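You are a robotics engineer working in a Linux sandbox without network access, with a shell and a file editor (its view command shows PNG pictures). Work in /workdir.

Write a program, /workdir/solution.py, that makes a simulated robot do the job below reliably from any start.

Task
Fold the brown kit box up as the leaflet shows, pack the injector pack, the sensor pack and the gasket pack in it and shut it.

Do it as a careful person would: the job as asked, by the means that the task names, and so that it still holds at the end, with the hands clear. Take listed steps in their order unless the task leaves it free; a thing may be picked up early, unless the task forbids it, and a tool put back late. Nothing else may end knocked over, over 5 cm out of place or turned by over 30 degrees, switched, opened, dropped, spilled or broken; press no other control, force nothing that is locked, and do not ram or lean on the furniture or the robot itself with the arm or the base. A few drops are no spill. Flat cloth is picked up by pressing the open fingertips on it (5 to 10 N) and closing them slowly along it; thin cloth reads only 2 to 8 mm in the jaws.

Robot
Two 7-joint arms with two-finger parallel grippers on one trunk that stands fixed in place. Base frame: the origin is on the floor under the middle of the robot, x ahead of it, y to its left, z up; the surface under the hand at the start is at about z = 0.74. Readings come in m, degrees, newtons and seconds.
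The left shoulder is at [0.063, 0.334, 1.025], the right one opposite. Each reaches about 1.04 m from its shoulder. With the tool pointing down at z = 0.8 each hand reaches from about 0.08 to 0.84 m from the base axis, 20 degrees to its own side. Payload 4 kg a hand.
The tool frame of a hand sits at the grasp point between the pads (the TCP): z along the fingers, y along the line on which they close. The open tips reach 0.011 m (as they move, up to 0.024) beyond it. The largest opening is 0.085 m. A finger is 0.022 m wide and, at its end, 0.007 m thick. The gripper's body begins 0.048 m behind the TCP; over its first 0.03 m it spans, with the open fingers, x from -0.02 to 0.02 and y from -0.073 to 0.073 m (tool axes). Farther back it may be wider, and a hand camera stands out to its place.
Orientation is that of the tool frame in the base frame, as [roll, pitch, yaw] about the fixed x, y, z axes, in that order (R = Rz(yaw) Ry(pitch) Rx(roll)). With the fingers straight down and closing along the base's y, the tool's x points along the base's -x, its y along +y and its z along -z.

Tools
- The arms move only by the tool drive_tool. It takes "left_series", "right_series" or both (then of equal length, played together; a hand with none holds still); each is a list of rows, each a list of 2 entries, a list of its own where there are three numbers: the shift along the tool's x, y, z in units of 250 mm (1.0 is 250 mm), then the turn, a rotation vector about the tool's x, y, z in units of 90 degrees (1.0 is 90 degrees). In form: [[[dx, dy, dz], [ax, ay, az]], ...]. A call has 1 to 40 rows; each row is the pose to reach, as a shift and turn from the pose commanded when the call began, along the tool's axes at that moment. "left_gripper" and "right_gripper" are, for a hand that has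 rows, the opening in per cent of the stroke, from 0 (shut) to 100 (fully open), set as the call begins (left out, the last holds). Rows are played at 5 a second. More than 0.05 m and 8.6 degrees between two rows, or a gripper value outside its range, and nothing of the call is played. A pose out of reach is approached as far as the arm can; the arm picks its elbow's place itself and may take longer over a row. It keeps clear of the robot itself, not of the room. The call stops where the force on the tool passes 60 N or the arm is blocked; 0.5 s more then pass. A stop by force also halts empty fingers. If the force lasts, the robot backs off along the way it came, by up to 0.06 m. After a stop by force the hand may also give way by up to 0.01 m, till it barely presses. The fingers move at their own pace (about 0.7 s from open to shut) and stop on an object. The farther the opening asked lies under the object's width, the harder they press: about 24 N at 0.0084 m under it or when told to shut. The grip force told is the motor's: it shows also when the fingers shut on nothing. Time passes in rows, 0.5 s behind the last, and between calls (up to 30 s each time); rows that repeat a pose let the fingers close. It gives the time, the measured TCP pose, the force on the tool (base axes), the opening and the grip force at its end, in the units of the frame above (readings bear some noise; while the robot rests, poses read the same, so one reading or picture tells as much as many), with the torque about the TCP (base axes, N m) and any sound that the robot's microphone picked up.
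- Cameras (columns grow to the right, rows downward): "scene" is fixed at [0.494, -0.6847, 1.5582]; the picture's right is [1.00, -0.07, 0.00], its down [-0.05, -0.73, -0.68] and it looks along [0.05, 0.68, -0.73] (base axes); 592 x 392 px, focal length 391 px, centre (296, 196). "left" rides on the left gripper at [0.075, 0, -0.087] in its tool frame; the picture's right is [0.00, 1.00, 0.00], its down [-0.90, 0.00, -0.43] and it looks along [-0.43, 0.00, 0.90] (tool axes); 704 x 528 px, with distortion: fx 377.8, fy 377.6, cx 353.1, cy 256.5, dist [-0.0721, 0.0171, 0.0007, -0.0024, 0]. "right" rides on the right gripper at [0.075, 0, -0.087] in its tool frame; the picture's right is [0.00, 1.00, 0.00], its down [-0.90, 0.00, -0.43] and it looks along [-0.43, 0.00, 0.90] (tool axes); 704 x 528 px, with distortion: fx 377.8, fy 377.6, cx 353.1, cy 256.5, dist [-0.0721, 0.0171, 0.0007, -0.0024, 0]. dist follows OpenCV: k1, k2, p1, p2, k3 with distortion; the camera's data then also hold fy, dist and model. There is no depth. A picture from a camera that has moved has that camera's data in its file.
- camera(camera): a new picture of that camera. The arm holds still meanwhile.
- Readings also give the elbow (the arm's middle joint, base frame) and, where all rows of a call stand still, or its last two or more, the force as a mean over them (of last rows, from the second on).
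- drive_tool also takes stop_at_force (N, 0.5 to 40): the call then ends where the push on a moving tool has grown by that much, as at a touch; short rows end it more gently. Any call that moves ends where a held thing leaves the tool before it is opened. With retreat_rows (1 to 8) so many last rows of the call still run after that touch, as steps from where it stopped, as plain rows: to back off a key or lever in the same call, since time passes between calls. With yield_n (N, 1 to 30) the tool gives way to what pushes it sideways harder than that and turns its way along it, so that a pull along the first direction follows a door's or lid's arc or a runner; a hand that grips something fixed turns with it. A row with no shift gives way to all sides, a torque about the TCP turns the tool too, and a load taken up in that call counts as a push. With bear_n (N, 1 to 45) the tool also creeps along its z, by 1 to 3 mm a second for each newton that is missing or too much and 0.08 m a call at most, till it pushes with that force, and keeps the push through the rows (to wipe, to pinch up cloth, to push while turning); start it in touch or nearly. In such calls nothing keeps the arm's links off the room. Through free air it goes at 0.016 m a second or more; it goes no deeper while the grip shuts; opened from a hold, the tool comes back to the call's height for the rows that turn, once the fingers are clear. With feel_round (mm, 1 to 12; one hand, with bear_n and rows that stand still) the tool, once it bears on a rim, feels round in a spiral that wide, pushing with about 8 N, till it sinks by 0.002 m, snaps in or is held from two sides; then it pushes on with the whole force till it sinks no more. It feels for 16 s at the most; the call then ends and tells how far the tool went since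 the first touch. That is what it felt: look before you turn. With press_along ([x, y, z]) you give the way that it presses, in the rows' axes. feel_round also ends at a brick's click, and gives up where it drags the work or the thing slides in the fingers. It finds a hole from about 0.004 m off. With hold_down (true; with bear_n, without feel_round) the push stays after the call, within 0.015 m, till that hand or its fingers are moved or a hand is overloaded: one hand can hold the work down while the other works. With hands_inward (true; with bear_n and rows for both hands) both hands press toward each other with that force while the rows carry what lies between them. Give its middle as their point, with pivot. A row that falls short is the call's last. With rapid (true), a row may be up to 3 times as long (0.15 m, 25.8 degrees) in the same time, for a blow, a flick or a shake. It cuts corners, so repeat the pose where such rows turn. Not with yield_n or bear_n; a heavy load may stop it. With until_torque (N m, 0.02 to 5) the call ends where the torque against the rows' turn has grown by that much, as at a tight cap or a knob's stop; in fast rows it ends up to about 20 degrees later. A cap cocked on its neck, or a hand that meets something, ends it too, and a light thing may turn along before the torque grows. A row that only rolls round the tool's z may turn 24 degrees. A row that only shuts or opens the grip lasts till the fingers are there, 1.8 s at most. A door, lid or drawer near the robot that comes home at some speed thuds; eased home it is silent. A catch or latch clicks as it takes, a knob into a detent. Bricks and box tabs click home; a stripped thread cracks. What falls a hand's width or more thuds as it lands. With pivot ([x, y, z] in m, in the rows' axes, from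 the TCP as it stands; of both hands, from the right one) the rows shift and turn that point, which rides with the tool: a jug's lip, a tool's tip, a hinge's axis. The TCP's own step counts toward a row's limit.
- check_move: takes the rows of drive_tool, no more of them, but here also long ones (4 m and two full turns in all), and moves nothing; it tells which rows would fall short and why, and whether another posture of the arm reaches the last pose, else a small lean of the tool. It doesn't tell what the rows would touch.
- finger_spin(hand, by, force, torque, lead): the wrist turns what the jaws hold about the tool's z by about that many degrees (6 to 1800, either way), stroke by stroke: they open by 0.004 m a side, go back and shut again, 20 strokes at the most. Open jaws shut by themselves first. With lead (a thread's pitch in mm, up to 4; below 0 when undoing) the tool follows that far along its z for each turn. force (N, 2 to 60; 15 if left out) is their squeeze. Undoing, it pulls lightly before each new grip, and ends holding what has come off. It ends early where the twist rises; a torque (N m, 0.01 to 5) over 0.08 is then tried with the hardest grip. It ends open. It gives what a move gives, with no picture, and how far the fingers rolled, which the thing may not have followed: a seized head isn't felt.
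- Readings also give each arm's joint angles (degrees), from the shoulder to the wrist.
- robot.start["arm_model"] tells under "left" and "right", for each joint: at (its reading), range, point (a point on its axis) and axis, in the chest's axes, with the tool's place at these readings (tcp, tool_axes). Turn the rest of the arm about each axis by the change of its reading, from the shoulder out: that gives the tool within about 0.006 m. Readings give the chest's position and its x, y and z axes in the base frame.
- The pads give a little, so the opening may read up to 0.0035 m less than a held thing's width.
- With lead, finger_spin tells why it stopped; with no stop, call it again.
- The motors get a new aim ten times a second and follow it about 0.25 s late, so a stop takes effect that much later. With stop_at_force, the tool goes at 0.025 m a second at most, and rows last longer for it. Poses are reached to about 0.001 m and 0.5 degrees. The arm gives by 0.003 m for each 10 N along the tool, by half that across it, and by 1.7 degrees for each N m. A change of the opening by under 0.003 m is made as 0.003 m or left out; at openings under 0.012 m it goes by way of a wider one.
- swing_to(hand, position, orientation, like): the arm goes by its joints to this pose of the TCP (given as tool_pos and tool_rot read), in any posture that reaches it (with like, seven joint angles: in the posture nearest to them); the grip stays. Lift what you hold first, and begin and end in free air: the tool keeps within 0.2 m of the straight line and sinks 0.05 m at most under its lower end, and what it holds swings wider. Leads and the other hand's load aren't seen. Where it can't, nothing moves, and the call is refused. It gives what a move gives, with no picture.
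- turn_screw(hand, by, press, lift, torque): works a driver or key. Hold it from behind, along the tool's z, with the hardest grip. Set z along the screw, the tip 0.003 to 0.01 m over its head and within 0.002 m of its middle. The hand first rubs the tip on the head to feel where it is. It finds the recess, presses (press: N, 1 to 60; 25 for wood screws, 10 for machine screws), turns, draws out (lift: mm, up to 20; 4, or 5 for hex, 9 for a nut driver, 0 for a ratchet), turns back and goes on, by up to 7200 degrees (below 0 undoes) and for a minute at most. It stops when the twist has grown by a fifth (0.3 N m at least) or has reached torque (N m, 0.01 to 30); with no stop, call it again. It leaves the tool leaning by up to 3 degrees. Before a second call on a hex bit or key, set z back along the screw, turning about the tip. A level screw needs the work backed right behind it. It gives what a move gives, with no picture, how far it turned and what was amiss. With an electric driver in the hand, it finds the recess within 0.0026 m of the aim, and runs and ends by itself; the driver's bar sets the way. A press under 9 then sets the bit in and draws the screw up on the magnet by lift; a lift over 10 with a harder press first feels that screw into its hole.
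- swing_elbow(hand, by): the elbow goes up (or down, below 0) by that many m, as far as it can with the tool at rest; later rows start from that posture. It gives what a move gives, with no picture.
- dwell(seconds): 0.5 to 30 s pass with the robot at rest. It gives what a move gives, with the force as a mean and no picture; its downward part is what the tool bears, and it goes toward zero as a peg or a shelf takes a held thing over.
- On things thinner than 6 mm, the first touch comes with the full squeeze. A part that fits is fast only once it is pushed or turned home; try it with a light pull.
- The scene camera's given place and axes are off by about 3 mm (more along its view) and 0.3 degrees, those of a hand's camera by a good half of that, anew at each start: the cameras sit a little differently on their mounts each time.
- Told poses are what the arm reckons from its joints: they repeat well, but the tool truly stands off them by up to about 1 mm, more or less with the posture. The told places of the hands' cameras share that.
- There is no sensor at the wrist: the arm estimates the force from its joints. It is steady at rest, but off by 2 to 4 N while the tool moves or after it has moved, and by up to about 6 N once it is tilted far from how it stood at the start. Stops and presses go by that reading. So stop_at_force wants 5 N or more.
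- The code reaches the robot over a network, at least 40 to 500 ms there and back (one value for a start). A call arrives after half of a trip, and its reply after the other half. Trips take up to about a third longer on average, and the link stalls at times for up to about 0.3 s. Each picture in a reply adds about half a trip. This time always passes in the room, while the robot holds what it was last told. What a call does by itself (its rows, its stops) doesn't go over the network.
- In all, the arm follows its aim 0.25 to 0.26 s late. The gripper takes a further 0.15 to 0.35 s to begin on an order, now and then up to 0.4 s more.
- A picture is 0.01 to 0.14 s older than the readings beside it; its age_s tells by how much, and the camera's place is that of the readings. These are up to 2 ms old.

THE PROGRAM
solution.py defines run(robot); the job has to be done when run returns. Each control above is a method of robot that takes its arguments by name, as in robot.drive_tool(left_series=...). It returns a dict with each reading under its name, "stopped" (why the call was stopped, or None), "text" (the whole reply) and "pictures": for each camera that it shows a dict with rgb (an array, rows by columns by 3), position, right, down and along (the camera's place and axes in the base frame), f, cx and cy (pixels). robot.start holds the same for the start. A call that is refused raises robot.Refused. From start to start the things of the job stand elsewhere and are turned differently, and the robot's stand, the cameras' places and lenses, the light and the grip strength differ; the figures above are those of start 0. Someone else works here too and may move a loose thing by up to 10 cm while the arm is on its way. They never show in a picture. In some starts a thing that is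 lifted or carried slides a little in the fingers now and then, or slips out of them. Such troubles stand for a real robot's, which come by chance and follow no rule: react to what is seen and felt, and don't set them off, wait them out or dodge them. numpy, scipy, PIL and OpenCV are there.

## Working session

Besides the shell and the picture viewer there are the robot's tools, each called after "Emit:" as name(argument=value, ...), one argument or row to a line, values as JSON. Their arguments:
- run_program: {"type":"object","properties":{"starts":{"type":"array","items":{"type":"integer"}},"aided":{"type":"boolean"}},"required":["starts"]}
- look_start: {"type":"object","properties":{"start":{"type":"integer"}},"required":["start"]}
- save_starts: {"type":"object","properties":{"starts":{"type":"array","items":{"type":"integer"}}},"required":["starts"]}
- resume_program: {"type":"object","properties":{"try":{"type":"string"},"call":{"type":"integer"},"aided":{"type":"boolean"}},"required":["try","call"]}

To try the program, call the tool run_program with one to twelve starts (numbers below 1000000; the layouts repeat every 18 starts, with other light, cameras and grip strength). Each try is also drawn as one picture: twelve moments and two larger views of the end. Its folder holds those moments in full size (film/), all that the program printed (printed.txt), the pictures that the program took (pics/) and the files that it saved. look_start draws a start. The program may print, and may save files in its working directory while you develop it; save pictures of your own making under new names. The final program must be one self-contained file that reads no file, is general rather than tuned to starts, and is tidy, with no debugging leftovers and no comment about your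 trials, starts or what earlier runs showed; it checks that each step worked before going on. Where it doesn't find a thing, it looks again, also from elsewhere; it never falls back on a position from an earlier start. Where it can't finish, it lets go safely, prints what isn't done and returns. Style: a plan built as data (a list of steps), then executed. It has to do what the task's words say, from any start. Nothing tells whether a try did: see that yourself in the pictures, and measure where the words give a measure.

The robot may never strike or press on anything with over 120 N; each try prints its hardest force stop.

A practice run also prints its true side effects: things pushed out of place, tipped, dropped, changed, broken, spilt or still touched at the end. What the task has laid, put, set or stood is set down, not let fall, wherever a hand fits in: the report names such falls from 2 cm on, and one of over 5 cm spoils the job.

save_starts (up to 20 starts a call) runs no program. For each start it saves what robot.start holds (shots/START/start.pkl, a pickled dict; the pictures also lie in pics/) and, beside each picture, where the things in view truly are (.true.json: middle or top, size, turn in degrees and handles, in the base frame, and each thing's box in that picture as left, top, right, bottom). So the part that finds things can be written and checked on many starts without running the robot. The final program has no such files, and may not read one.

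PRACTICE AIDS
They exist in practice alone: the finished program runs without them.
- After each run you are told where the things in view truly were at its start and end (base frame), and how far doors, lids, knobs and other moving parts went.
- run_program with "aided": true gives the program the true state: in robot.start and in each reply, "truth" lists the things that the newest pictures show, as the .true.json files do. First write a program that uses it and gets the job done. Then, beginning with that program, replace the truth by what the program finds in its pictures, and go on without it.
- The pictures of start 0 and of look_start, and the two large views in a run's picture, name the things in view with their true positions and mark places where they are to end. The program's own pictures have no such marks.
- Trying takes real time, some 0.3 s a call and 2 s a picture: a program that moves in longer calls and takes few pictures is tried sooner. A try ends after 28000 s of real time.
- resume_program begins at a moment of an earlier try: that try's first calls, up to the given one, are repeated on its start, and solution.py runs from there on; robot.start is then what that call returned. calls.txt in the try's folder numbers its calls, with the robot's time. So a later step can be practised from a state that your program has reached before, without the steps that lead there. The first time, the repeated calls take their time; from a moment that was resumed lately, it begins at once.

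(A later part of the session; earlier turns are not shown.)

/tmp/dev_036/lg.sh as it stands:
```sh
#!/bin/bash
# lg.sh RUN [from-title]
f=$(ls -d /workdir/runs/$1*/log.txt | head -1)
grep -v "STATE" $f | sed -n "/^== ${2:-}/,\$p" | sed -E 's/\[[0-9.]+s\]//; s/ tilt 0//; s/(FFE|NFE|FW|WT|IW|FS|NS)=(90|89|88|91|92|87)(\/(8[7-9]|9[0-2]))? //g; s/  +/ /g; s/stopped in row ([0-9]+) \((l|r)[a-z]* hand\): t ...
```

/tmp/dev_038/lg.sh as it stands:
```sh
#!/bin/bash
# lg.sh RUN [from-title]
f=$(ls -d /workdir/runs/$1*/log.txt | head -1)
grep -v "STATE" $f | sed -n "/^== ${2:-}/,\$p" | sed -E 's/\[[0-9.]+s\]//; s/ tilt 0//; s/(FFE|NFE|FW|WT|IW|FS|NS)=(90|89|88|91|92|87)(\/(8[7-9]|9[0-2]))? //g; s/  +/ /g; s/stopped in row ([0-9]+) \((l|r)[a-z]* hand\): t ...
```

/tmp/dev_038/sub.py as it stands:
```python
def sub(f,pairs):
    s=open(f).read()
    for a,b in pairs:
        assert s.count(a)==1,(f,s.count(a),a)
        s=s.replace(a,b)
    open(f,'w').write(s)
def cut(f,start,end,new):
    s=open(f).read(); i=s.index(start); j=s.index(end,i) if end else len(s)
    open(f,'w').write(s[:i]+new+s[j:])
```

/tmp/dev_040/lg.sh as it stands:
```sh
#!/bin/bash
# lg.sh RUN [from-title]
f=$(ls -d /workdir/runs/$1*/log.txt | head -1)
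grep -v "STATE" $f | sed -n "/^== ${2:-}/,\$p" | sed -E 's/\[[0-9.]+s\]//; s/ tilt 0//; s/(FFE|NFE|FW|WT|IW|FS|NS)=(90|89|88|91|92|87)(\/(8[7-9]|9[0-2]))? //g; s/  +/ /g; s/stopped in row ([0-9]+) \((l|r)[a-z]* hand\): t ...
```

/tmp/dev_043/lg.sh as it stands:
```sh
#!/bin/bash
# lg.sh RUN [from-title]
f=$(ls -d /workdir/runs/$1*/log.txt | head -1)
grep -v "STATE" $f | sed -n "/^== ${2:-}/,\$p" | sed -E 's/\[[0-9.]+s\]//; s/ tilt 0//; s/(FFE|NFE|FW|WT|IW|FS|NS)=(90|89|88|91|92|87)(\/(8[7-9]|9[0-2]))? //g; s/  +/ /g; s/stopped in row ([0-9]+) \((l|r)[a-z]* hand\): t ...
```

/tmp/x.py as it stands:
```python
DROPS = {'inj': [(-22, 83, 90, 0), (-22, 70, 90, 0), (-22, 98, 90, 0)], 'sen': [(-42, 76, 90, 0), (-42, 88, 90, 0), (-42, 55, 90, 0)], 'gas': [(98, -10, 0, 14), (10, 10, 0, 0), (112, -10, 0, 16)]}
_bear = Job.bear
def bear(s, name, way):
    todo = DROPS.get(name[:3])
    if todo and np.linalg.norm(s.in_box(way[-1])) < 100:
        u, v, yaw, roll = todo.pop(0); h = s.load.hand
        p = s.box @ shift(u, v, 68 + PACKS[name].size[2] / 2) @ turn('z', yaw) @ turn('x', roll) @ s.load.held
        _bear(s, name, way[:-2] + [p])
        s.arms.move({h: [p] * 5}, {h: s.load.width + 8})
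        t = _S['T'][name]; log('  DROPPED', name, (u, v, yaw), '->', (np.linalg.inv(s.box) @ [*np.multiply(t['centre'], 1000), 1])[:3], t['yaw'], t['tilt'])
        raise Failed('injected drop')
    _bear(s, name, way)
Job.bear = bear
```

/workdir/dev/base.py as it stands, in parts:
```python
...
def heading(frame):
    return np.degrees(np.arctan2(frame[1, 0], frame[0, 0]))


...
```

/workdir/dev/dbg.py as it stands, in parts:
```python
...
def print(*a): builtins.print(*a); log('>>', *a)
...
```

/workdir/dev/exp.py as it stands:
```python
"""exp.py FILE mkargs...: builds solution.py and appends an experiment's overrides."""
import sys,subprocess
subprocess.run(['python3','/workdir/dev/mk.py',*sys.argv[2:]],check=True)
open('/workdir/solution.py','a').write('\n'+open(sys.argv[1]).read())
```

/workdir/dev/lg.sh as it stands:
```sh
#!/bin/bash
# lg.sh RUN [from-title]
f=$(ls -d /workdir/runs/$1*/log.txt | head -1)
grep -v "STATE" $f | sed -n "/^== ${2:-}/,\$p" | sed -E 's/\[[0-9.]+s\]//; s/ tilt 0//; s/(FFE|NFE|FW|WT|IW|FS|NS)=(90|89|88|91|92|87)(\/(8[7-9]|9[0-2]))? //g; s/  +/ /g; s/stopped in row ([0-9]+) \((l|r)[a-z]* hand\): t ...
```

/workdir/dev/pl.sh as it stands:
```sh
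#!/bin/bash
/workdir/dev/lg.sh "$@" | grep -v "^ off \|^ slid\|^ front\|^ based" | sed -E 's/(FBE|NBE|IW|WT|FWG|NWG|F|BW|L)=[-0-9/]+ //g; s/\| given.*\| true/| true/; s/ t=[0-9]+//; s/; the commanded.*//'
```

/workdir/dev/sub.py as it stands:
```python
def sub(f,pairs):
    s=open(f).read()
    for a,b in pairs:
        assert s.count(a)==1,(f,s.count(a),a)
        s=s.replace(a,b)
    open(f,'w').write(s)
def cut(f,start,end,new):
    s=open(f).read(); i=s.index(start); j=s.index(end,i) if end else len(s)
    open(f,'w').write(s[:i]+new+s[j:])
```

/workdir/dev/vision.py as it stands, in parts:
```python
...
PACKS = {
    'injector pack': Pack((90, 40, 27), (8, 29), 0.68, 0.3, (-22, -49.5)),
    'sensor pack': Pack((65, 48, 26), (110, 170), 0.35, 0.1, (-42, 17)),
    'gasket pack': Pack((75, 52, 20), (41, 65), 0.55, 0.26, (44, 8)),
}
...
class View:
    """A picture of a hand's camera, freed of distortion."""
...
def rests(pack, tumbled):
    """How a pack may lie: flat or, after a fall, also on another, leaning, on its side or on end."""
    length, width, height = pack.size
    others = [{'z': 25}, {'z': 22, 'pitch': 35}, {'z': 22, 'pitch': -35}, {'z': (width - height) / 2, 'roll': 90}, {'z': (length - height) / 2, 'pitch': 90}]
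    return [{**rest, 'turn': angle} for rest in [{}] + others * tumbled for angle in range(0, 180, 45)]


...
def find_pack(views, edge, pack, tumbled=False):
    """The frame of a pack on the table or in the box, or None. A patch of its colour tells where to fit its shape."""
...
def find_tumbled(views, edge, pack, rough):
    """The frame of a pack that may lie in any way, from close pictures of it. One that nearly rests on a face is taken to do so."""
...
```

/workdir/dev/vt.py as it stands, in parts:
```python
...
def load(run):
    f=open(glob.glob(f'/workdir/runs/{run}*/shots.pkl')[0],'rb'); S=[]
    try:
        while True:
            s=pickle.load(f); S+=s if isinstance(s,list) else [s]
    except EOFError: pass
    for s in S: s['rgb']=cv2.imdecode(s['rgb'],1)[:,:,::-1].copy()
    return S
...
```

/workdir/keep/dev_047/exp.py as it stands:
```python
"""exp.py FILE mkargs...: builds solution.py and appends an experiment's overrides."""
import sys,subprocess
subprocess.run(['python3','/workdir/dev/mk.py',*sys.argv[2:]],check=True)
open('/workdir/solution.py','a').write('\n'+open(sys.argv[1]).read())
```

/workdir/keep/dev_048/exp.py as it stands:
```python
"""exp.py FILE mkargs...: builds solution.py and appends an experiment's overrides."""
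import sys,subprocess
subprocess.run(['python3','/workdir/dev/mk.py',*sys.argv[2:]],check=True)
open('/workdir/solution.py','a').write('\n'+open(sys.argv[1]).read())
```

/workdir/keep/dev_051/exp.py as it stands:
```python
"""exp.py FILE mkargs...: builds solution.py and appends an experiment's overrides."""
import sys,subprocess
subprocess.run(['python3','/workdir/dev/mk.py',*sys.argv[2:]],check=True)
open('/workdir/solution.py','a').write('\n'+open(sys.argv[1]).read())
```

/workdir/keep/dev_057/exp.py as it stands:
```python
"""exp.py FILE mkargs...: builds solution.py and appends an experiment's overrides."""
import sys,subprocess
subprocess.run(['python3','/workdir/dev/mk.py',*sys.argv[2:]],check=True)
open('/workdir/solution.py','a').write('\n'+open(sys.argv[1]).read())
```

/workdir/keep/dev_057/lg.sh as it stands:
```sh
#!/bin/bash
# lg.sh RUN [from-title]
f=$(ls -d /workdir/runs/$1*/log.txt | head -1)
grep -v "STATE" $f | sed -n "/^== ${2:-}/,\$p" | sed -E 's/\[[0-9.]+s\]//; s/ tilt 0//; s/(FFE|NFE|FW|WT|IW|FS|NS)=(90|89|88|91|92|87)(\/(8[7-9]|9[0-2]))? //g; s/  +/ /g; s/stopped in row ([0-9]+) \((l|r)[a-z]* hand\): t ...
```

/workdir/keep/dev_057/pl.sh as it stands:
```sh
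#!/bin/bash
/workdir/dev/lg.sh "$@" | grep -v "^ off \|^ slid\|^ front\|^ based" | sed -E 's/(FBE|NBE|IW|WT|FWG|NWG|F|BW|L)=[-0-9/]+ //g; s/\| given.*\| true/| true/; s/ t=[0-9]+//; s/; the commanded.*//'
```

Emit:
resume_program(
  try="049_start46",
  call=195,
  aided=true,
)

```text
start 46: the program ran to its end; ended at 808 s after 168 calls; force stops 0; side effects: none; picture: runs/058_start46/film.png
truly, at the start (base frame, m): brown kit box middle [0.569, 0.06, 0.741], turned -177.0 degrees; injector pack middle [0.703, 0.377, 0.753], turned 29.0 degrees; brown kit box inside top [0.569, 0.058, 0.743], turned -177.0 degrees; sensor pack middle [0.554, 0.41, 0.753], turned -2.0 degrees; gasket pack middle [0.678, -0.412, 0.75], turned -141.0 degrees; brown kit box inner wall middle [0.56, 0.232, 0.741], turned to -0.0 degrees (shut 90.0, open 0.0); brown kit box wall top middle [0.562, 0.203, 0.741], turned to -0.0 degrees (shut 90.0, open 0.0); brown kit box front wall middle [0.563, 0.173, 0.741], turned to -0.0 degrees (shut 90.0, open 0.0); brown kit box right lid wing middle [0.462, -0.17, 0.741], turned to 0.0 degrees (shut 90.0, open 0.0); brown kit box right back ear middle [0.446, -0.059, 0.741], turned to 0.0 degrees (shut 90.0, open 0.0); brown kit box left front ear middle [0.691, 0.178, 0.741], turned to -0.0 degrees (shut 90.0, open 0.0); brown kit box right front ear middle [0.435, 0.166, 0.741], turned to -0.0 degrees (shut 90.0, open 0.0); brown kit box lid middle [0.579, -0.161, 0.741], turned to 0.0 degrees (shut 90.0, open 0.0); brown kit box back wall middle [0.574, -0.053, 0.741], turned to -0.0 degrees (shut 90.0, open 0.0); brown kit box right side middle [0.441, 0.054, 0.741], turned to 0.0 degrees (shut 90.0, open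 0.0); brown kit box lid flap middle [0.585, -0.265, 0.741], turned to 0.0 degrees (shut 90.0, open 0.0)
truly, at the end (base frame, m): brown kit box middle [0.483, 0.059, 0.741], turned 180.0 degrees; injector pack middle [0.466, 0.173, 0.785], turned 82.0 degrees; brown kit box inside top [0.483, 0.057, 0.743], turned 180.0 degrees; sensor pack middle [0.588, 0.499, 0.753], turned 0.0 degrees; gasket pack middle [0.678, -0.412, 0.75], turned -141.0 degrees; brown kit box wall top middle [0.483, 0.142, 0.795], turned to 87.2 degrees (shut 90.0, open 0.0); brown kit box front wall middle [0.483, 0.146, 0.768], turned to 89.5 degrees (shut 90.0, open 0.0); brown kit box inner wall middle [0.483, 0.139, 0.769], turned to 92.0 degrees (shut 90.0, open 0.0); brown kit box lid flap middle [0.483, -0.217, 0.87], turned to 58.7 degrees (shut 90.0, open 0.0); brown kit box right side middle [0.382, 0.059, 0.768], turned to 89.8 degrees (shut 90.0, open 0.0); brown kit box left side middle [0.585, 0.059, 0.768], turned to 89.3 degrees (shut 90.0, open 0.0); brown kit box right back ear middle [0.411, -0.026, 0.768], turned to 86.4 degrees (shut 90.0, open 0.0); brown kit box left back ear middle [0.556, -0.026, 0.768], turned to 87.2 degrees (shut 90.0, open 0.0); brown kit box back wall middle [0.483, -0.051, 0.755], turned to 30.6 degrees (shut 90.0, open 0.0); brown kit box left lid wing middle [0.579, -0.138, 0.828], turned to 94.4 degrees (shut 90.0, open 0.0); brown kit box lid middle [0.483, -0.145, 0.808], turned to -1.5 degrees (shut 90.0, open 0.0)
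truly, parts that move: brown kit box inner wall turns from 90 (shut) to 0 (open) degrees: -0 at the start, -0 to 92.7 on the way, 92 at the end; brown kit box wall top turns from 90 (shut) to 0 (open) degrees: -0 at the start, -0 to 87.8 on the way, 87.2 at the end; brown kit box front wall turns from 90 (shut) to 0 (open) degrees: -0 at the start, -0 to 89.5 on the way, 89.5 at the end; brown kit box right lid wing turns from 90 (shut) to 0 (open) degrees: 0 at the start, 0 to 97.1 on the way, 97.1 at the end; brown kit box right back ear turns from 90 (shut) to 0 (open) degrees: 0 at the start, 0 to 86.4 on the way, 86.4 at the end; brown kit box left front ear turns from 90 (shut) to 0 (open) degrees: -0 at the start, -0 to 89.6 on the way, 89.6 at the end; brown kit box right front ear turns from 90 (shut) to 0 (open) degrees: -0 at the start, -0 to 89.6 on the way, 89.6 at the end; brown kit box lid turns from 90 (shut) to 0 (open) degrees: 0 at the start, -1.5 to 0 on the way, -1.5 at the end
pack the injector pack: injected drop
pack the injector pack: the injector pack was not found
pack the injector pack: the injector pack was not found
pack the injector pack: the injector pack was not found
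pack the injector pack: the injector pack was not found
Stopped (pack the injector pack). Not done: pack the injector pack; pack the sensor pack; pack the gasket pack
```

```bash
cd /workdir; dev/pl.sh 058 | tail -30; ls runs/058*/ runs/058*/pics | head -60
```

```text
 packs inj [464.3 166. ] e[-1.7 -7. -2.3]
 packs inj [463.8 165.4] e[-2.2 -7.6 -1.3]
 packs inj [464. 166.] e[-2. -7. -1.3]
 packs inj [464.2 166. ] e[-1.8 -7. -1.7]
>> pack the injector pack: the injector pack was not found
 fit #265 0.85 at (131,59,-0.2) err (1.7,0.2,-0.2) 
 packs inj [460.1 165.9] e[ -5.9 -7.1 -30.8]
 packs inj [464.3 165.3] e[-1.7 -7.7 -2. ]
 packs inj [464.1 166.1] e[-1.9 -6.9 -2.7]
 packs inj [464. 165.4] e[-2. -7.6 -3. ]
 packs inj [464.4 166.8] e[-1.6 -6.2 -2.7]
 packs inj [464.2 165.3] e[-1.8 -7.7 -2.3]
>> pack the injector pack: the injector pack was not found
 fit #297 0.84 at (131,59,-0.2) err (1.7,0.2,-0.2) 
 packs inj [463.2 173.2] e[-2.8 0.2 -8. ]
 packs inj [464.2 165.9] e[-1.8 -7.1 -2. ]
 packs inj [464.1 167. ] e[-1.9 -6. -3.2]
 packs inj [464.6 165.1] e[-1.4 -7.9 -2. ]
 packs inj [464.3 165.1] e[-1.7 -7.9 -2. ]
 packs inj [464.3 166.2] e[-1.7 -6.8 -1.7]
>> pack the injector pack: the injector pack was not found
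 fit #331 0.84 at (131,59,-0.2) err (1.7,0.2,-0.2) 
 packs inj [460.1 166.4] e[ -5.9 -6.6 -31.2]
 packs inj [464.2 165.5] e[-1.8 -7.5 -2. ]
 packs inj [464.5 166. ] e[-1.5 -7. -1.5]
 packs inj [464.1 165.4] e[-1.9 -7.6 -2. ]
 packs inj [463.9 165.8] e[-2.1 -7.2 -2.6]
 packs inj [464.2 165.3] e[-1.8 -7.7 -2. ]
>> pack the injector pack: the injector pack was not found
>> Stopped (pack the injector pack). Not done: pack the injector pack; pack the sensor pack; pack the gasket pack
runs/058_start46/:
calls.txt
film
film.png
joints.txt
log.txt
pics
printed.txt
shots.pkl
solution.py

runs/058_start46/pics:
245_left.json
245_left.png
246_right.json
246_right.png
250_left.json
250_left.png
254_left.json
254_left.png
258_left.json
258_left.png
260_left.json
260_left.png
262_left.json
262_left.png
266_left.json
266_left.png
275_left.json
275_left.png
276_right.json
276_right.png
278_left.json
278_left.png
279_right.json
279_right.png
281_left.json
281_left.png
284_left.json
284_left.png
285_right.json
285_right.png
287_left.json
287_left.png
289_left.json
289_left.png
290_right.json
290_right.png
292_left.json
292_left.png
294_left.json
294_left.png
295_right.json
295_right.png
297_left.json
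297_left.png
299_left.json
299_left.png
300_right.json
300_right.png
```

```bash
cd /workdir; dev/pl.sh 058 | head -32; sed -n 1,45p runs/058*/joints.txt | tail -28
```

```text
== pack the injector pack #195 edge=354.0
 fit #205 0.91 at (131,59,-0.2) err (1.7,0.2,-0.2) 
 packs inj [703.1 376.9] e[ 0.1 -0.1 -0.7]
 held #210 box [-1.7 -0.2] 0.2 l[ 2 -1 0]g39.2 r[-1 -1 0]g84.8
 held #211 [663.5 359.8 796.2] yaw 28 pitch 41 roll 0 | true [655. 351. 754.] 29.0 0
 packs inj [655.3 350.9] e[ 0.3 -0.1 0.1]
 packs inj [655.6 350.6] e[ 0.6 -0.4 -0. ]
 tumbled #219 [655.6 350.6 753.5] yaw 29 pitch -0 roll 0 | true [655. 351. 753.] 29.0 0
 held #222 box [-1.7 -0.2] 0.2 l[0 0 0]g39.6 r[-1 -1 0]g84.8
 held #223 [654.8 350.1 752.3] yaw 29 pitch 1 roll 0 | true [655. 351. 754.] 29.0 0
 DROPPED injector pack (-22, 83, 90) -> [-19.1 113.7 45. ] 82.0 55
>> pack the injector pack: injected drop
 fit #232 0.86 at (131,59,-0.2) err (1.7,0.2,-0.2) 
 packs inj [460. 166.] e[ -6. -7. -30.]
 packs inj [464.2 165.5] e[-1.8 -7.5 -2.7]
 packs inj [464.3 166. ] e[-1.7 -7. -2.3]
 packs inj [463.8 165.4] e[-2.2 -7.6 -1.3]
 packs inj [464. 166.] e[-2. -7. -1.3]
 packs inj [464.2 166. ] e[-1.8 -7. -1.7]
>> pack the injector pack: the injector pack was not found
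 fit #265 0.85 at (131,59,-0.2) err (1.7,0.2,-0.2) 
 packs inj [460.1 165.9] e[ -5.9 -7.1 -30.8]
 packs inj [464.3 165.3] e[-1.7 -7.7 -2. ]
 packs inj [464.1 166.1] e[-1.9 -6.9 -2.7]
 packs inj [464. 165.4] e[-2. -7.6 -3. ]
 packs inj [464.4 166.8] e[-1.6 -6.2 -2.7]
 packs inj [464.2 165.3] e[-1.8 -7.7 -2.3]
>> pack the injector pack: the injector pack was not found
 fit #297 0.84 at (131,59,-0.2) err (1.7,0.2,-0.2) 
 packs inj [463.2 173.2] e[-2.8 0.2 -8. ]
 packs inj [464.2 165.9] e[-1.8 -7.1 -2. ]
 packs inj [464.1 167. ] e[-1.9 -6. -3.2]
218 drive [ -6  47   5  64  -4  69 -18] [-8 20 -2 83  1 77  6]
220 drive [  0  53   5  71  -4  57 -24] [-8 20 -2 83  1 77  6]
221 drive [  0  55   4  72  -5  54 -24] [-8 20 -2 83  1 77  6]
222 drive [  0  55   5  72  -5  54 -24] [-8 20 -2 83  1 77  6]
224 drive [ 41  34  24 104 -18  45 -98] [-8 20 -2 83  1 77  6]
225 drive [ 41  34  24 104 -18  45 -98] [-8 20 -2 83  1 77  6]
226 drive [ 41  34  24 104 -18  45 -98] [-8 20 -2 83  1 77  6]
227 drive [  43   28   26  100  -14   56 -101] [-8 20 -2 83  1 77  6]
228 drive [  44   22   28   90  -10   71 -104] [-8 20 -2 83  1 77  6]
229 drive [  44   22   28   90  -11   71 -104] [-8 20 -2 83  1 77  6]
230 drive [ 24  22  10  79  -4  79 -15] [ 26  30  -8  68   4  83 -34]
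233 drive [ 22  -2  12  87   4  70 -10] [  8  -1  -1  86   4  70 -10]
236 drive [ 23  29   2 103  -1  48  80] [-3 20  6 83 -2 78  9]
238 drive [ 24  -2  14  87   5  70 -10] [  8  -1  -1  86   4  70 -10]
241 drive [ 24  29   4 103  -2  48  81] [-3 19  6 83 -2 77  9]
243 drive [ 25  -2  15  87   5  70 -11] [  8  -1  -1  87   4  70 -10]
246 drive [ 26  29   6 103  -4  48  81] [-3 19  6 84 -2 77  9]
248 drive [ 26  -2  16  87   5  71 -10] [ 8 -1 -1 87  4 70 -9]
251 drive [ 27  29   8 104  -5  48  82] [-3 19  6 83 -2 77  9]
253 drive [ 27  -2  17  87   5  70 -10] [  8  -1  -1  86   4  70 -10]
256 drive [ 28  29   9 104  -6  48  83] [-3 20  6 83 -2 78  9]
258 drive [ 28  29   9 104  -6  48  83] [-3 20  6 83 -2 78  9]
259 drive [28 23  9 98 -4 60 82] [-3 20  6 83 -2 78  9]
260 drive [28 20  9 91 -3 69 81] [-2 20  6 83 -2 78  9]
261 drive [28 20  9 91 -3 69 81] [-2 20  6 83 -2 78  9]
262 drive [ 39  24  32  80 -13  80  -7] [ 30  29  -1  68   1  83 -31]
265 swing [ 17  22  -2  79   1  79 -19] [ 30  29  -1  68   1  83 -31]
266 drive [ 10  -2   1  87   4  70 -10] [ 15  -2   6  87   4  70 -10]
```

```bash
cd /workdir; cat dev/vt.py; python3 - <<'E'
import pickle,cv2,numpy as np
f=open('/workdir/runs/058_start46/shots.pkl','rb'); S=[]
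while True:
    try: S.append(pickle.load(f))
    except EOFError: break
print([(s['call'],s['hand']) for s in S][:20])
ims=[cv2.imdecode(s['rgb'],1) for s in S if s['call'] in (237,239)]
cv2.imwrite('/tmp/v.png',np.hstack(ims))
E
```

```text
import pickle,time,sys,glob
exec(open('/workdir/dev/base.py').read()); exec(open('/workdir/dev/vision.py').read())
np.set_printoptions(precision=1,suppress=True,linewidth=200)
def nm(t): return t['name'].replace('brown kit box','').strip().replace('left','far').replace('right','near').replace('lid wing','wing').replace('lid flap','flap')
def short(k): return {'far wing': 'FWG', 'near wing': 'NWG'}.get(k) or ''.join(w[0] for w in k.split()).upper()
def load(run):
    f=open(glob.glob(f'/workdir/runs/{run}*/shots.pkl')[0],'rb'); S=[]
    try:
        while True:
            s=pickle.load(f); S+=s if isinstance(s,list) else [s]
    except EOFError: pass
    for s in S: s['rgb']=cv2.imdecode(s['rgb'],1)[:,:,::-1].copy()
    return S
def tstate(ts,st=None):
    st=dict(st or {h:0.0 for h in HINGES})
    for t in ts:
        n=nm(t)
        if n=='': st.update(x=t['centre'][0]*1000,y=t['centre'][1]*1000,yaw=t['yaw']%360-180)
        elif 'now' in t: st[n]=t['now']
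    return st
def und(p):
    lens = np.array([[p['f'], 0, p['cx']], [0, p.get('fy', p['f']), p['cy']], [0, 0, 1]])
    return cv2.undistort(p['rgb'], lens, np.array(p.get('dist', np.zeros(5)), float))
def draw(p,st,z=1):
    v=View(p); im=cv2.resize(und(p)[:,:,::-1],None,fx=z,fy=z,interpolation=cv2.INTER_CUBIC)
    im=(255*(im/255)**0.8).astype(np.uint8)
    if st:
      F=panel_frames(st)
      for n,pp in PANELS.items():
        q=v.pixels(prism(F[n],pp[3],0,0)[:len(pp[3])])
        cv2.polylines(im,[np.int32(((q+.5)*z-.5)*16)],True,(0,0,255),1,cv2.LINE_AA,4)
    return im
[(203, 'left'), (204, 'right'), (207, 'left'), (211, 'left'), (215, 'left'), (217, 'left'), (219, 'left'), (223, 'left'), (231, 'left'), (232, 'right'), (234, 'left'), (235, 'right'), (237, 'left'), (239, 'left'), (240, 'right'), (242, 'left'), (244, 'left'), (245, 'right'), (247, 'left'), (249, 'left')]
```

View /tmp/v.png

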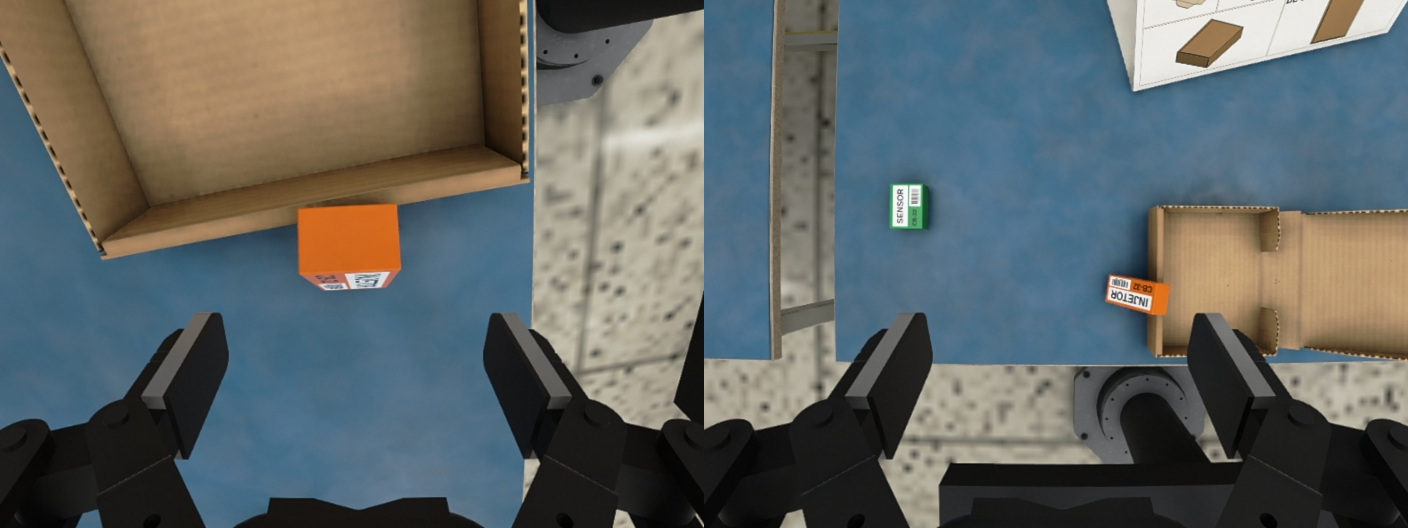

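```bash
cd /workdir; python3 - <<'E'
import sys; sys.path.insert(0,'dev')
from sub import *
sub('dev/vision.py',[
('''    others = [{'z': 25}, {'z': 22, 'pitch': 35}, {'z': 22, 'pitch': -35}, {'z': (width - height) / 2, 'roll': 90}, {'z': (length - height) / 2, 'pitch': 90}]
''','''    others = [{'z': 25}, {'z': (width - height) / 2, 'roll': 90}, {'z': (length - height) / 2, 'pitch': 90}]
    others += [{'z': 14 + abs(pitch) / 4, 'pitch': pitch} for pitch in (-60, -35, 35, 60)]
''')])
E
python3 - <<'E'
exec(open('/workdir/dev/vt.py').read())
S={s['call']:s for s in load('058')}
P=PACKS['injector pack']
def fr(f): return None if f is None else f'{f[:3, 3]} yaw {heading(f):.0f} pitch {np.degrees(np.arcsin(-f[2, 0])):.0f} roll {np.degrees(np.arcsin(f[2, 1])):.0f}'
for c in (231,234,237,239,242):
    t=time.time(); f=find_pack([View(S[c])],354,P,True); print(c,fr(f),round(time.time()-t,1))
print(fr(find_tumbled([View(S[237]),View(S[239])],354,P,f)))
E
```

```text
231 [464.4 171.3 782.5] yaw 85 pitch 60 roll 0 0.2
234 [466.5 172.9 782.5] yaw 82 pitch 60 roll 0 0.1
237 [466.6 171.1 782.5] yaw -101 pitch -60 roll 0 0.2
239 [466.5 173.5 782.5] yaw 84 pitch 60 roll 0 0.1
242 [465.8 170.8 782.5] yaw 81 pitch 60 roll 0 0.2
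[465.8 172.8 786.5] yaw 82 pitch 55 roll -0
```

```bash
cd /workdir; python3 dev/exp.py /tmp/x.py "resume=049_start46:pack the inj" "last=pack the gasket pack"
```

```text
resume 049_start46 call 195
1344 lines
```

Emit:
resume_program(
  try="049_start46",
  call=195,
  aided=true,
)

```text
start 46: the program ran to its end; ended at 1250 s after 378 calls; force stops 0; side effects: gasket pack was let fall 5 cm into its place; picture: runs/059_start46/film.png
truly, at the start (base frame, m): brown kit box middle [0.569, 0.06, 0.741], turned -177.0 degrees; injector pack middle [0.703, 0.377, 0.753], turned 29.0 degrees; brown kit box inside top [0.569, 0.058, 0.743], turned -177.0 degrees; sensor pack middle [0.554, 0.41, 0.753], turned -2.0 degrees; gasket pack middle [0.678, -0.412, 0.75], turned -141.0 degrees; brown kit box inner wall middle [0.56, 0.232, 0.741], turned to -0.0 degrees (shut 90.0, open 0.0); brown kit box wall top middle [0.562, 0.203, 0.741], turned to -0.0 degrees (shut 90.0, open 0.0); brown kit box front wall middle [0.563, 0.173, 0.741], turned to -0.0 degrees (shut 90.0, open 0.0); brown kit box right lid wing middle [0.462, -0.17, 0.741], turned to 0.0 degrees (shut 90.0, open 0.0); brown kit box right back ear middle [0.446, -0.059, 0.741], turned to 0.0 degrees (shut 90.0, open 0.0); brown kit box left front ear middle [0.691, 0.178, 0.741], turned to -0.0 degrees (shut 90.0, open 0.0); brown kit box right front ear middle [0.435, 0.166, 0.741], turned to -0.0 degrees (shut 90.0, open 0.0); brown kit box lid middle [0.579, -0.161, 0.741], turned to 0.0 degrees (shut 90.0, open 0.0); brown kit box back wall middle [0.574, -0.053, 0.741], turned to -0.0 degrees (shut 90.0, open 0.0); brown kit box right side middle [0.441, 0.054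, 0.741], turned to 0.0 degrees (shut 90.0, open 0.0); brown kit box lid flap middle [0.585, -0.265, 0.741], turned to 0.0 degrees (shut 90.0, open 0.0)
truly, at the end (base frame, m): brown kit box middle [0.485, 0.057, 0.741], turned 179.0 degrees; injector pack middle [0.465, 0.009, 0.756], turned -3.0 degrees; brown kit box inside top [0.485, 0.055, 0.743], turned 179.0 degrees; sensor pack middle [0.445, 0.075, 0.756], turned -1.0 degrees; gasket pack middle [0.53, 0.063, 0.753], turned 180.0 degrees; brown kit box lid flap middle [0.482, -0.219, 0.87], turned to 58.6 degrees (shut 90.0, open 0.0); brown kit box left lid wing middle [0.578, -0.141, 0.828], turned to 94.4 degrees (shut 90.0, open 0.0); brown kit box lid middle [0.483, -0.147, 0.808], turned to -1.6 degrees (shut 90.0, open 0.0); brown kit box wall top middle [0.485, 0.14, 0.795], turned to 87.2 degrees (shut 90.0, open 0.0); brown kit box right lid wing middle [0.388, -0.139, 0.828], turned to 97.1 degrees (shut 90.0, open 0.0); brown kit box front wall middle [0.485, 0.144, 0.768], turned to 89.5 degrees (shut 90.0, open 0.0); brown kit box inner wall middle [0.485, 0.137, 0.769], turned to 92.0 degrees (shut 90.0, open 0.0); brown kit box left back ear middle [0.556, -0.028, 0.768], turned to 87.2 degrees (shut 90.0, open 0.0); brown kit box left front ear middle [0.558, 0.14, 0.768], turned to 89.6 degrees (shut 90.0, open 0.0); brown kit box back wall middle [0.484, -0.053, 0.755], turned to 30.7 degrees (shut 90.0, open 0.0); brown kit box right back ear middle [0.412, -0.028, 0.768], turned to 86.4 degrees (shut 90.0, open 0.0)
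truly, parts that move: brown kit box inner wall turns from 90 (shut) to 0 (open) degrees: -0 at the start, -0 to 92.8 on the way, 92 at the end; brown kit box wall top turns from 90 (shut) to 0 (open) degrees: -0 at the start, -0 to 87.8 on the way, 87.2 at the end; brown kit box front wall turns from 90 (shut) to 0 (open) degrees: -0 at the start, -0 to 89.5 on the way, 89.5 at the end; brown kit box right lid wing turns from 90 (shut) to 0 (open) degrees: 0 at the start, 0 to 97.1 on the way, 97.1 at the end; brown kit box right back ear turns from 90 (shut) to 0 (open) degrees: 0 at the start, 0 to 86.4 on the way, 86.4 at the end; brown kit box left front ear turns from 90 (shut) to 0 (open) degrees: -0 at the start, -0 to 89.6 on the way, 89.6 at the end; brown kit box right front ear turns from 90 (shut) to 0 (open) degrees: -0 at the start, -0 to 89.6 on the way, 89.6 at the end; brown kit box lid turns from 90 (shut) to 0 (open) degrees: 0 at the start, -1.6 to 0 on the way, -1.6 at the end
pack the injector pack: injected drop
pack the injector pack: injected drop
pack the injector pack: injected drop
pack the sensor pack: injected drop
pack the sensor pack: injected drop
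pack the sensor pack: injected drop
pack the gasket pack: injected drop
pack the gasket pack: injected drop
pack the gasket pack: injected drop
The box is folded, packed and shut.
```

```bash
cd /workdir; dev/pl.sh 059 | grep -v "^ packs\|^ fit" | cut -c1-150| tail -70
```

```text
 held #334 [511.7 439.4 752.4] yaw 0 pitch 2 roll 0 | true [514. 440. 754.] 0.0 180
 held #336 [463.5 6.6 820.4] yaw -1 pitch 14 roll 0 | true [462. 7. 818.] -1.0 180
 down #337 box [-2.1 -0.3] -0.3 l[ 3 -1 4]g39.2 r[-1 -1 0]g84.8
== pack the sensor pack #341 edge=354.0
 held #346 box [-1.3 -0.3] -0.3 l[0 0 0]g47.2 r[-2 0 0]g84.8
 held #347 [587.3 499.6 752.1] yaw -1 pitch -1 roll 0 | true [589. 500. 753.] 0.0 0
 DROPPED sensor pack (-42, 76, 90) -> [-48.1 57.1 35. ] -95.0 90
>> pack the sensor pack: injected drop
 tumbled #361 [436.7 113.9 772.5] yaw 86 pitch 90 roll 0 | true [439. 115. 775.] -95.0 90
 tumbled #368 [438. 116.1 772.5] yaw 84 pitch 90 roll 0 | true [439. 115. 775.] -95.0 90
 held #371 box [-1.3 -0. ] -0.3 l[-1 0 0]g47.2 r[-1 0 0]g84.8
 held #372 [437.2 116.2 775.8] yaw -96 pitch -90 roll 0 | true [438. 115. 776.] 36.0 90
 down #374 box [-1.3 -0. ] -0.3 l[ 0 -1 0]g47.2 r[ 0 -1 -1]g84.8
 tumbled #379 [513.5 416.3 753. ] yaw 90 pitch -0 roll 0 | true [513. 417. 753.] -90.0 180
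 held #382 box [-1.3 -0. ] -0.3 l[ 1 0 -1]g47.2 r[ 0 -1 -1]g84.8
 held #383 [514.3 416. 752.7] yaw 90 pitch -3 roll 0 | true [514. 417. 753.] -90.0 180
 DROPPED sensor pack (-42, 88, 90) -> [-41.7 107.5 32. ] -91.0 90
>> pack the sensor pack: injected drop
 tumbled #400 [446.1 165.4 772.5] yaw 90 pitch 90 roll 0 | true [446. 165. 772.] -91.0 90
 held #403 box [-1.3 -0. ] -0.3 l[ 1 1 -1]g47.2 r[-1 0 -1]g84.8
 held #404 [448.7 166.1 786.5] yaw -91 pitch -61 roll 0 | true [446. 165. 773.] 86.0 90
 tumbled #410 [445. 165.2 772.5] yaw 89 pitch 90 roll 0 | true [446. 165. 772.] 174.0 90
 held #413 box [-1.3 -0. ] -0.3 l[-1 2 1]g47.2 r[ 0 -1 -1]g84.8
 held #414 [442.8 172.2 779.2] yaw -91 pitch -63 roll 0 | true [445. 165. 773.] -34.0 90
 down #416 box [-1.3 -0. ] -0.3 l[ 1 -1 2]g47.2 r[ 0 0 -1]g84.8
 tumbled #425 [514.9 430.7 753. ] yaw 90 pitch -0 roll 0 | true [514. 431. 753.] -90.0 180
 held #428 box [-1. -0.] -0.3 l[1 0 0]g47.2 r[ 0 -1 0]g84.8
 held #429 [514.6 430.7 753. ] yaw 90 pitch -2 roll 0 | true [514. 431. 753.] -90.0 180
 DROPPED sensor pack (-42, 55, 90) -> [-41.6 50.5 37. ] -90.0 126
>> pack the sensor pack: injected drop
 tumbled #442 [444. 107.3 779.2] yaw 89 pitch -55 roll 0 | true [445. 108. 777.] -90.0 126
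 tumbled #449 [444.2 108.1 777.1] yaw 89 pitch -53 roll 0 | true [445. 108. 777.] -90.0 126
 held #452 box [-1.3 -0. ] -0.3 l[ 1 -1 0]g47.2 r[-1 0 0]g84.8
 held #453 [443.8 107.2 776.5] yaw -91 pitch 59 roll -0 | true [444. 108. 777.] -90.0 126
 down #455 box [-1.3 -0. ] -0.3 l[-1 -2 -2]g47.2 r[-1 -2 0]g84.8
 tumbled #460 [538.4 440.6 753. ] yaw 0 pitch -0 roll 0 | true [539. 441. 753.] 0.0 180
 held #463 box [-1.3 -0. ] -0.3 l[0 0 0]g47.2 r[ 0 1 -1]g84.8
 held #464 [537.4 441. 752. ] yaw 0 pitch -0 roll 0 | true [539. 442. 753.] 0.0 180
 held #466 [443.8 74.5 817.4] yaw -1 pitch 1 roll 0 | true [445. 75. 819.] -1.0 180
 down #467 box [-1.3 -0. ] -0.3 l[0 1 2]g47.2 r[-1 0 0]g84.8
== pack the gasket pack #471 edge=354.0
 held #476 box [-0.6 -0. ] -0.3 l[ 1 1 -1]g85.2 r[-1 -1 0]g51.2
 held #477 [ 679. -412. 749.7] yaw 39 pitch 1 roll 0 | true [ 678. -412. 750.] -141.0 0
 DROPPED gasket pack (98, -10, 0) -> [24.4 -0.7 27. ] -2.0 158
>> pack the gasket pack: injected drop
 tumbled #490 [510.9 56.4 769.4] yaw -2 pitch 22 roll 9 | true [510. 56. 767.] -2.0 158
 tumbled #497 [511.1 57. 769.7] yaw -2 pitch 22 roll 4 | true [510. 56. 767.] -2.0 158
 held #500 box [-0.9 -0. ] -0.3 l[-2 0 11]g51.6 r[ 0 0 -1]g85.2
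 held #501 [509.2 55.6 765.4] yaw -2 pitch 23 roll 4 | true [510. 56. 767.] -2.0 158
 ! #503 stopped in row 2 (left hand): the force on the tool changed by as much as was asked
 down #503 box [-0.9 -0. ] -0.3 l[1 0 0]g51.2 r[ 0 -1 -2]g85.2
 held #509 box [-0.9 -0. ] -0.3 l[1 0 0]g51.2 r[ 0 -1 -1]g85.2
 held #510 [513.3 442.3 747.8] yaw 0 pitch 2 roll 0 | true [514. 443. 750.] 0.0 180
 DROPPED gasket pack (10, 10, 0) -> [18. 9.2 28. ] 4.0 156
>> pack the gasket pack: injected drop
 tumbled #524 [505. 66.4 770.6] yaw 4 pitch 24 roll 9 | true [504. 66. 768.] 4.0 156
 tumbled #531 [504.6 66.1 770.1] yaw 4 pitch 24 roll 6 | true [504. 66. 768.] 4.0 156
 held #534 box [-0.9 -0. ] -0.3 l[1 0 2]g51.6 r[-1 -2 0]g85.2
 held #535 [502.9 65.4 766.2] yaw 4 pitch 27 roll 6 | true [504. 66. 768.] 3.0 156
 down #537 box [-0.9 -0. ] -0.3 l[ 0 -1 5]g51.2 r[-1 -1 -1]g85.2
 held #543 box [-0.9 -0. ] -0.3 l[-1 0 -1]g51.2 r[-1 -1 -2]g85.2
 held #544 [515. 437.8 748.7] yaw -1 pitch 1 roll 0 | true [516. 438. 750.] -1.0 180
 DROPPED gasket pack (112, -10, 0) -> [185.2 -4.9 10. ] -179.0 0
>> pack the gasket pack: injected drop
 tumbled #561 [671.3 49.1 750. ] yaw -179 pitch -0 roll 0 | true [671. 50. 750.] -179.0 0
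 held #564 box [-1.2 -0. ] -0.3 l[0 0 0]g51.2 r[-1 -1 -1]g85.2
 held #565 [669.8 48. 747.8] yaw 1 pitch 1 roll 0 | true [672. 49. 750.] -178.0 0
 held #567 [529.6 63.3 815.2] yaw -1 pitch -1 roll 0 | true [530. 64. 816.] 180.0 0
 down #568 box [-1.2 -0. ] -0.3 l[-1 1 3]g51.2 r[-1 -2 -1]g85.2
>> The box is folded, packed and shut.
```

```bash
cd /workdir; dev/lg.sh 049_start42 "fold the near side" | head -24; sed -n '/== fold the near side/,/== turn two/p' runs/049_start42/joints.txt; ls runs | grep -E "^04[0-9]" | tr '\n' ' '; grep -l "robot's body" runs/*/log.txt
```

```text
== fold the near side up #56 t=134 edge=304.0
 fit #61 t=148 0.92 at (122,120,-0.4) err (1.5,-0.5,-0.4) FFE=-17/-18 FBE=-18/-18 
 ! #62 stopped in row 13 (right hand): the arm was blocked (arm near the robot's body); the commanded pose is now the measured one
>> fold the near side up: stopped in row 13 (right hand): the arm was blocked (arm near the robot's body); the commanded pose is now the measured one
 fit #70 t=168 0.93 at (122,119,-0.4) err (1.5,-0.8,-0.4) FFE=-17/-18 FBE=-18/-18 FWG=3/0 
 set #71 t=183 FBE=-18 FFE=-18 box [-1.5 -0.2] 0.4 l[-4 5 20]g0.0 r[ 0 -1 1]g0.0
 folded #75 t=196 FBE=-18 FFE=-18 NBE=-63 NFE=-63 NS=156 box [ 1.5 -0.2] 1.4 l[ 0 4 18]g0.0 r[-7 0 7]g0.0
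 fit #79 t=203 0.94 at (124,119,0.6) err (2.2,-0.8,-0.4) FFE=-17/-18 FBE=-18/-18 NFE=-33/-33 NBE=-33/-33 FWG=3 
== turn two ears in #79 t=203 edge=304.0
 shut #82 t=216 FBE=-18 NBE=-33 NFE=-33 box [-1.2 0.8] 0.4 l[0 1 0]g2.8 r[2 1 2]g2.8
 folded #84 t=226 FBE=153 FFE=-18 FS=86 NBE=-33 NFE=151 box [-0.2 -0.2] -0.6 l[4 3 0]g3.1 r[-7 -5 3]g3.1
 off #88 right [-0.9 0.8 1.5] 0.1
 fit #89 t=235 0.92 at (124,120,0.5) err (1.5,-0.1,-0.5) FFE=-17/-18 FBE=92/88 NBE=-33/-33 FWG=3 
== turn the other ears in #89 t=235 edge=304.0
 shut #92 t=248 FFE=-18 NBE=-34 box [0.5 0.1] 0.5 l[0 2 1]g2.8 r[1 0 1]g2.8
 folded #94 t=258 FBE=88 FFE=151 FS=86 NBE=150 box [0.5 0.1] 1.5 l[-1 8 1]g3.1 r[ 2 -6 1]g3.1
 fit #99 t=267 0.93 at (125,118,1.1) err (1.3,0.1,0.1) NS=93/92 FBE=90/88 NBE=91/87 FWG=3 
== fold the front wall up #99 t=267 edge=304.0
 fit #104 t=280 0.91 at (57,114,-0.7) err (1.8,-0.2,0.3) FBE=91/88 NBE=90/87 FWG=3 
 set #105 t=289 FBE=88 NBE=87 box [-1.8 0.2] -0.3 l[-1 2 0]g0.0 r[-4 -5 20]g0.0
 folded #107 t=300 FBE=88 IW=54 NBE=87 WT=98 box [ 2.2 -1.7] 0.7 l[ 0 -5 9]g0.0 r[-1 -5 17]g0.0
 fit #111 t=306 0.92 at (59,112,-0.2) err (0.9,0.3,-0.2) FBE=90/88 NBE=90/87 FW=51/50 WT=56/56 IW=23/29 FWG=3 
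== roll the inner wall in #111 t=306 edge=304.0
 set #112 t=315 FBE=88 FW=50 IW=30 NBE=87 WT=62 box [-0.9 -0.3] 0.2 l[0 3 1]g46.5 r[-3 -3 18]g0.0
== fold the near side up
57 drive [ 24  33   3 129 -37  18  14] [ 25  34  -5 126 -21  17  -9]
58 drive [ 24  37   9 115 -31  30  10] [ 22  38  -1 112 -19  28  -7]
59 drive [31 12 24 94 -5 75 -7] [ 44  27   7  72  -3  82 -38]
62 drive [  7  40  10 116 -52  49  42] [  95   43   18  111   22   26 -102]
63 drive [  7  40  11 116 -51  49  42] [  95   43   18  111   22   26 -102]
64 drive [  5  33  14 112 -43  59  36] [  95   43   18  111   22   26 -102]
65 drive [  5  33  14 112 -43  59  36] [  98   35   17  110   21   37 -101]
66 drive [  7  19  16 102 -34  78  19] [  98   35   17  109   21   37 -101]
67 drive [  7  19  16 102 -34  78  19] [ 97  20  15  96  19  64 -91]
68 drive [26 12 17 93 -4 75 -8] [ 50  27  16  72  -8  82 -34]
71 drive [  2  44   4 117 -53  43  46] [  92   46   15  111   29   23 -109]
72 drive [  2  44   4 117 -53  43  46] [ 76  42  11 106  28  28 -94]
73 drive [  2  44   4 117 -53  43  46] [ 76  43  12 106  28  27 -94]
74 drive [  2  44   4 117 -53  43  46] [ 76  43  12 106  29  26 -94]
75 dwell [  2  44   4 117 -53  43  46] [ 76  43  12 106  29  26 -93]
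76 drive [  5  32   8 115 -44  53  32] [ 82  31   9 106  26  41 -95]
77 drive [26 12 17 93 -4 75 -8] [ 40  27   0  71   0  82 -40]
== turn two ears in
040_start20 040_start21 040_start25 040_start30 041_start21 042_start21 042_start22 043_start21 044_start21 045_start21 046_start21 047_start40 047_start41 047_start43 047_start44 048_start21 049_start36 049_start37 049_start38 049_start42 049_start45 049_start46 049_start47 049_start49 runs/049_start42/log.txt
```

```bash
cd /workdir; grep -H "fit " runs/05*/log.txt runs/049*/log.txt | python3 -c "
import sys,re
n=0
for l in sys.stdin:
    d={k:(float(a),float(b)) for k,a,b in re.findall(r' (BW|L|F|FWG|NWG)=(-?\d+)/(-?\d+)',l)}
    n+=1
    if any(abs(a-b)>7 for a,b in d.values()) or 'NONE' in l: print(l.split('/')[1],re.sub(r'(FFE|NFE|FW|WT|IW|FS|NS|FBE|NBE)=\S+ ','',l.split(':',1)[1].strip()))
print(n)
"
```

```text
054_start46 fit    #306 t=694 0.87 at (134,-2,-0.3) ONLID err (1.1,0.0,-0.3) BW=-0/31 L=40/-2 FWG=95/94 NWG=87/97 F=33/59 [7.0s]
054_start46 fit    #309 t=703 0.83 at (134,-2,-0.3) ONLID err (0.8,0.3,-0.3) BW=-0/31 L=40/-2 FWG=95/94 NWG=88/97 F=34/59 [6.0s]
054_start46 fit    #319 t=726 0.82 at (134,-2,-0.3) ONLID err (0.8,0.3,-0.3) BW=-0/31 L=40/-2 FWG=95/94 NWG=88/97 F=34/59 [5.9s]
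054_start46 fit    #329 t=750 0.82 at (134,-2,-0.4) ONLID err (0.8,0.3,-0.4) BW=-0/31 L=39/-2 FWG=95/94 NWG=88/97 F=35/59 [6.2s]
325
```

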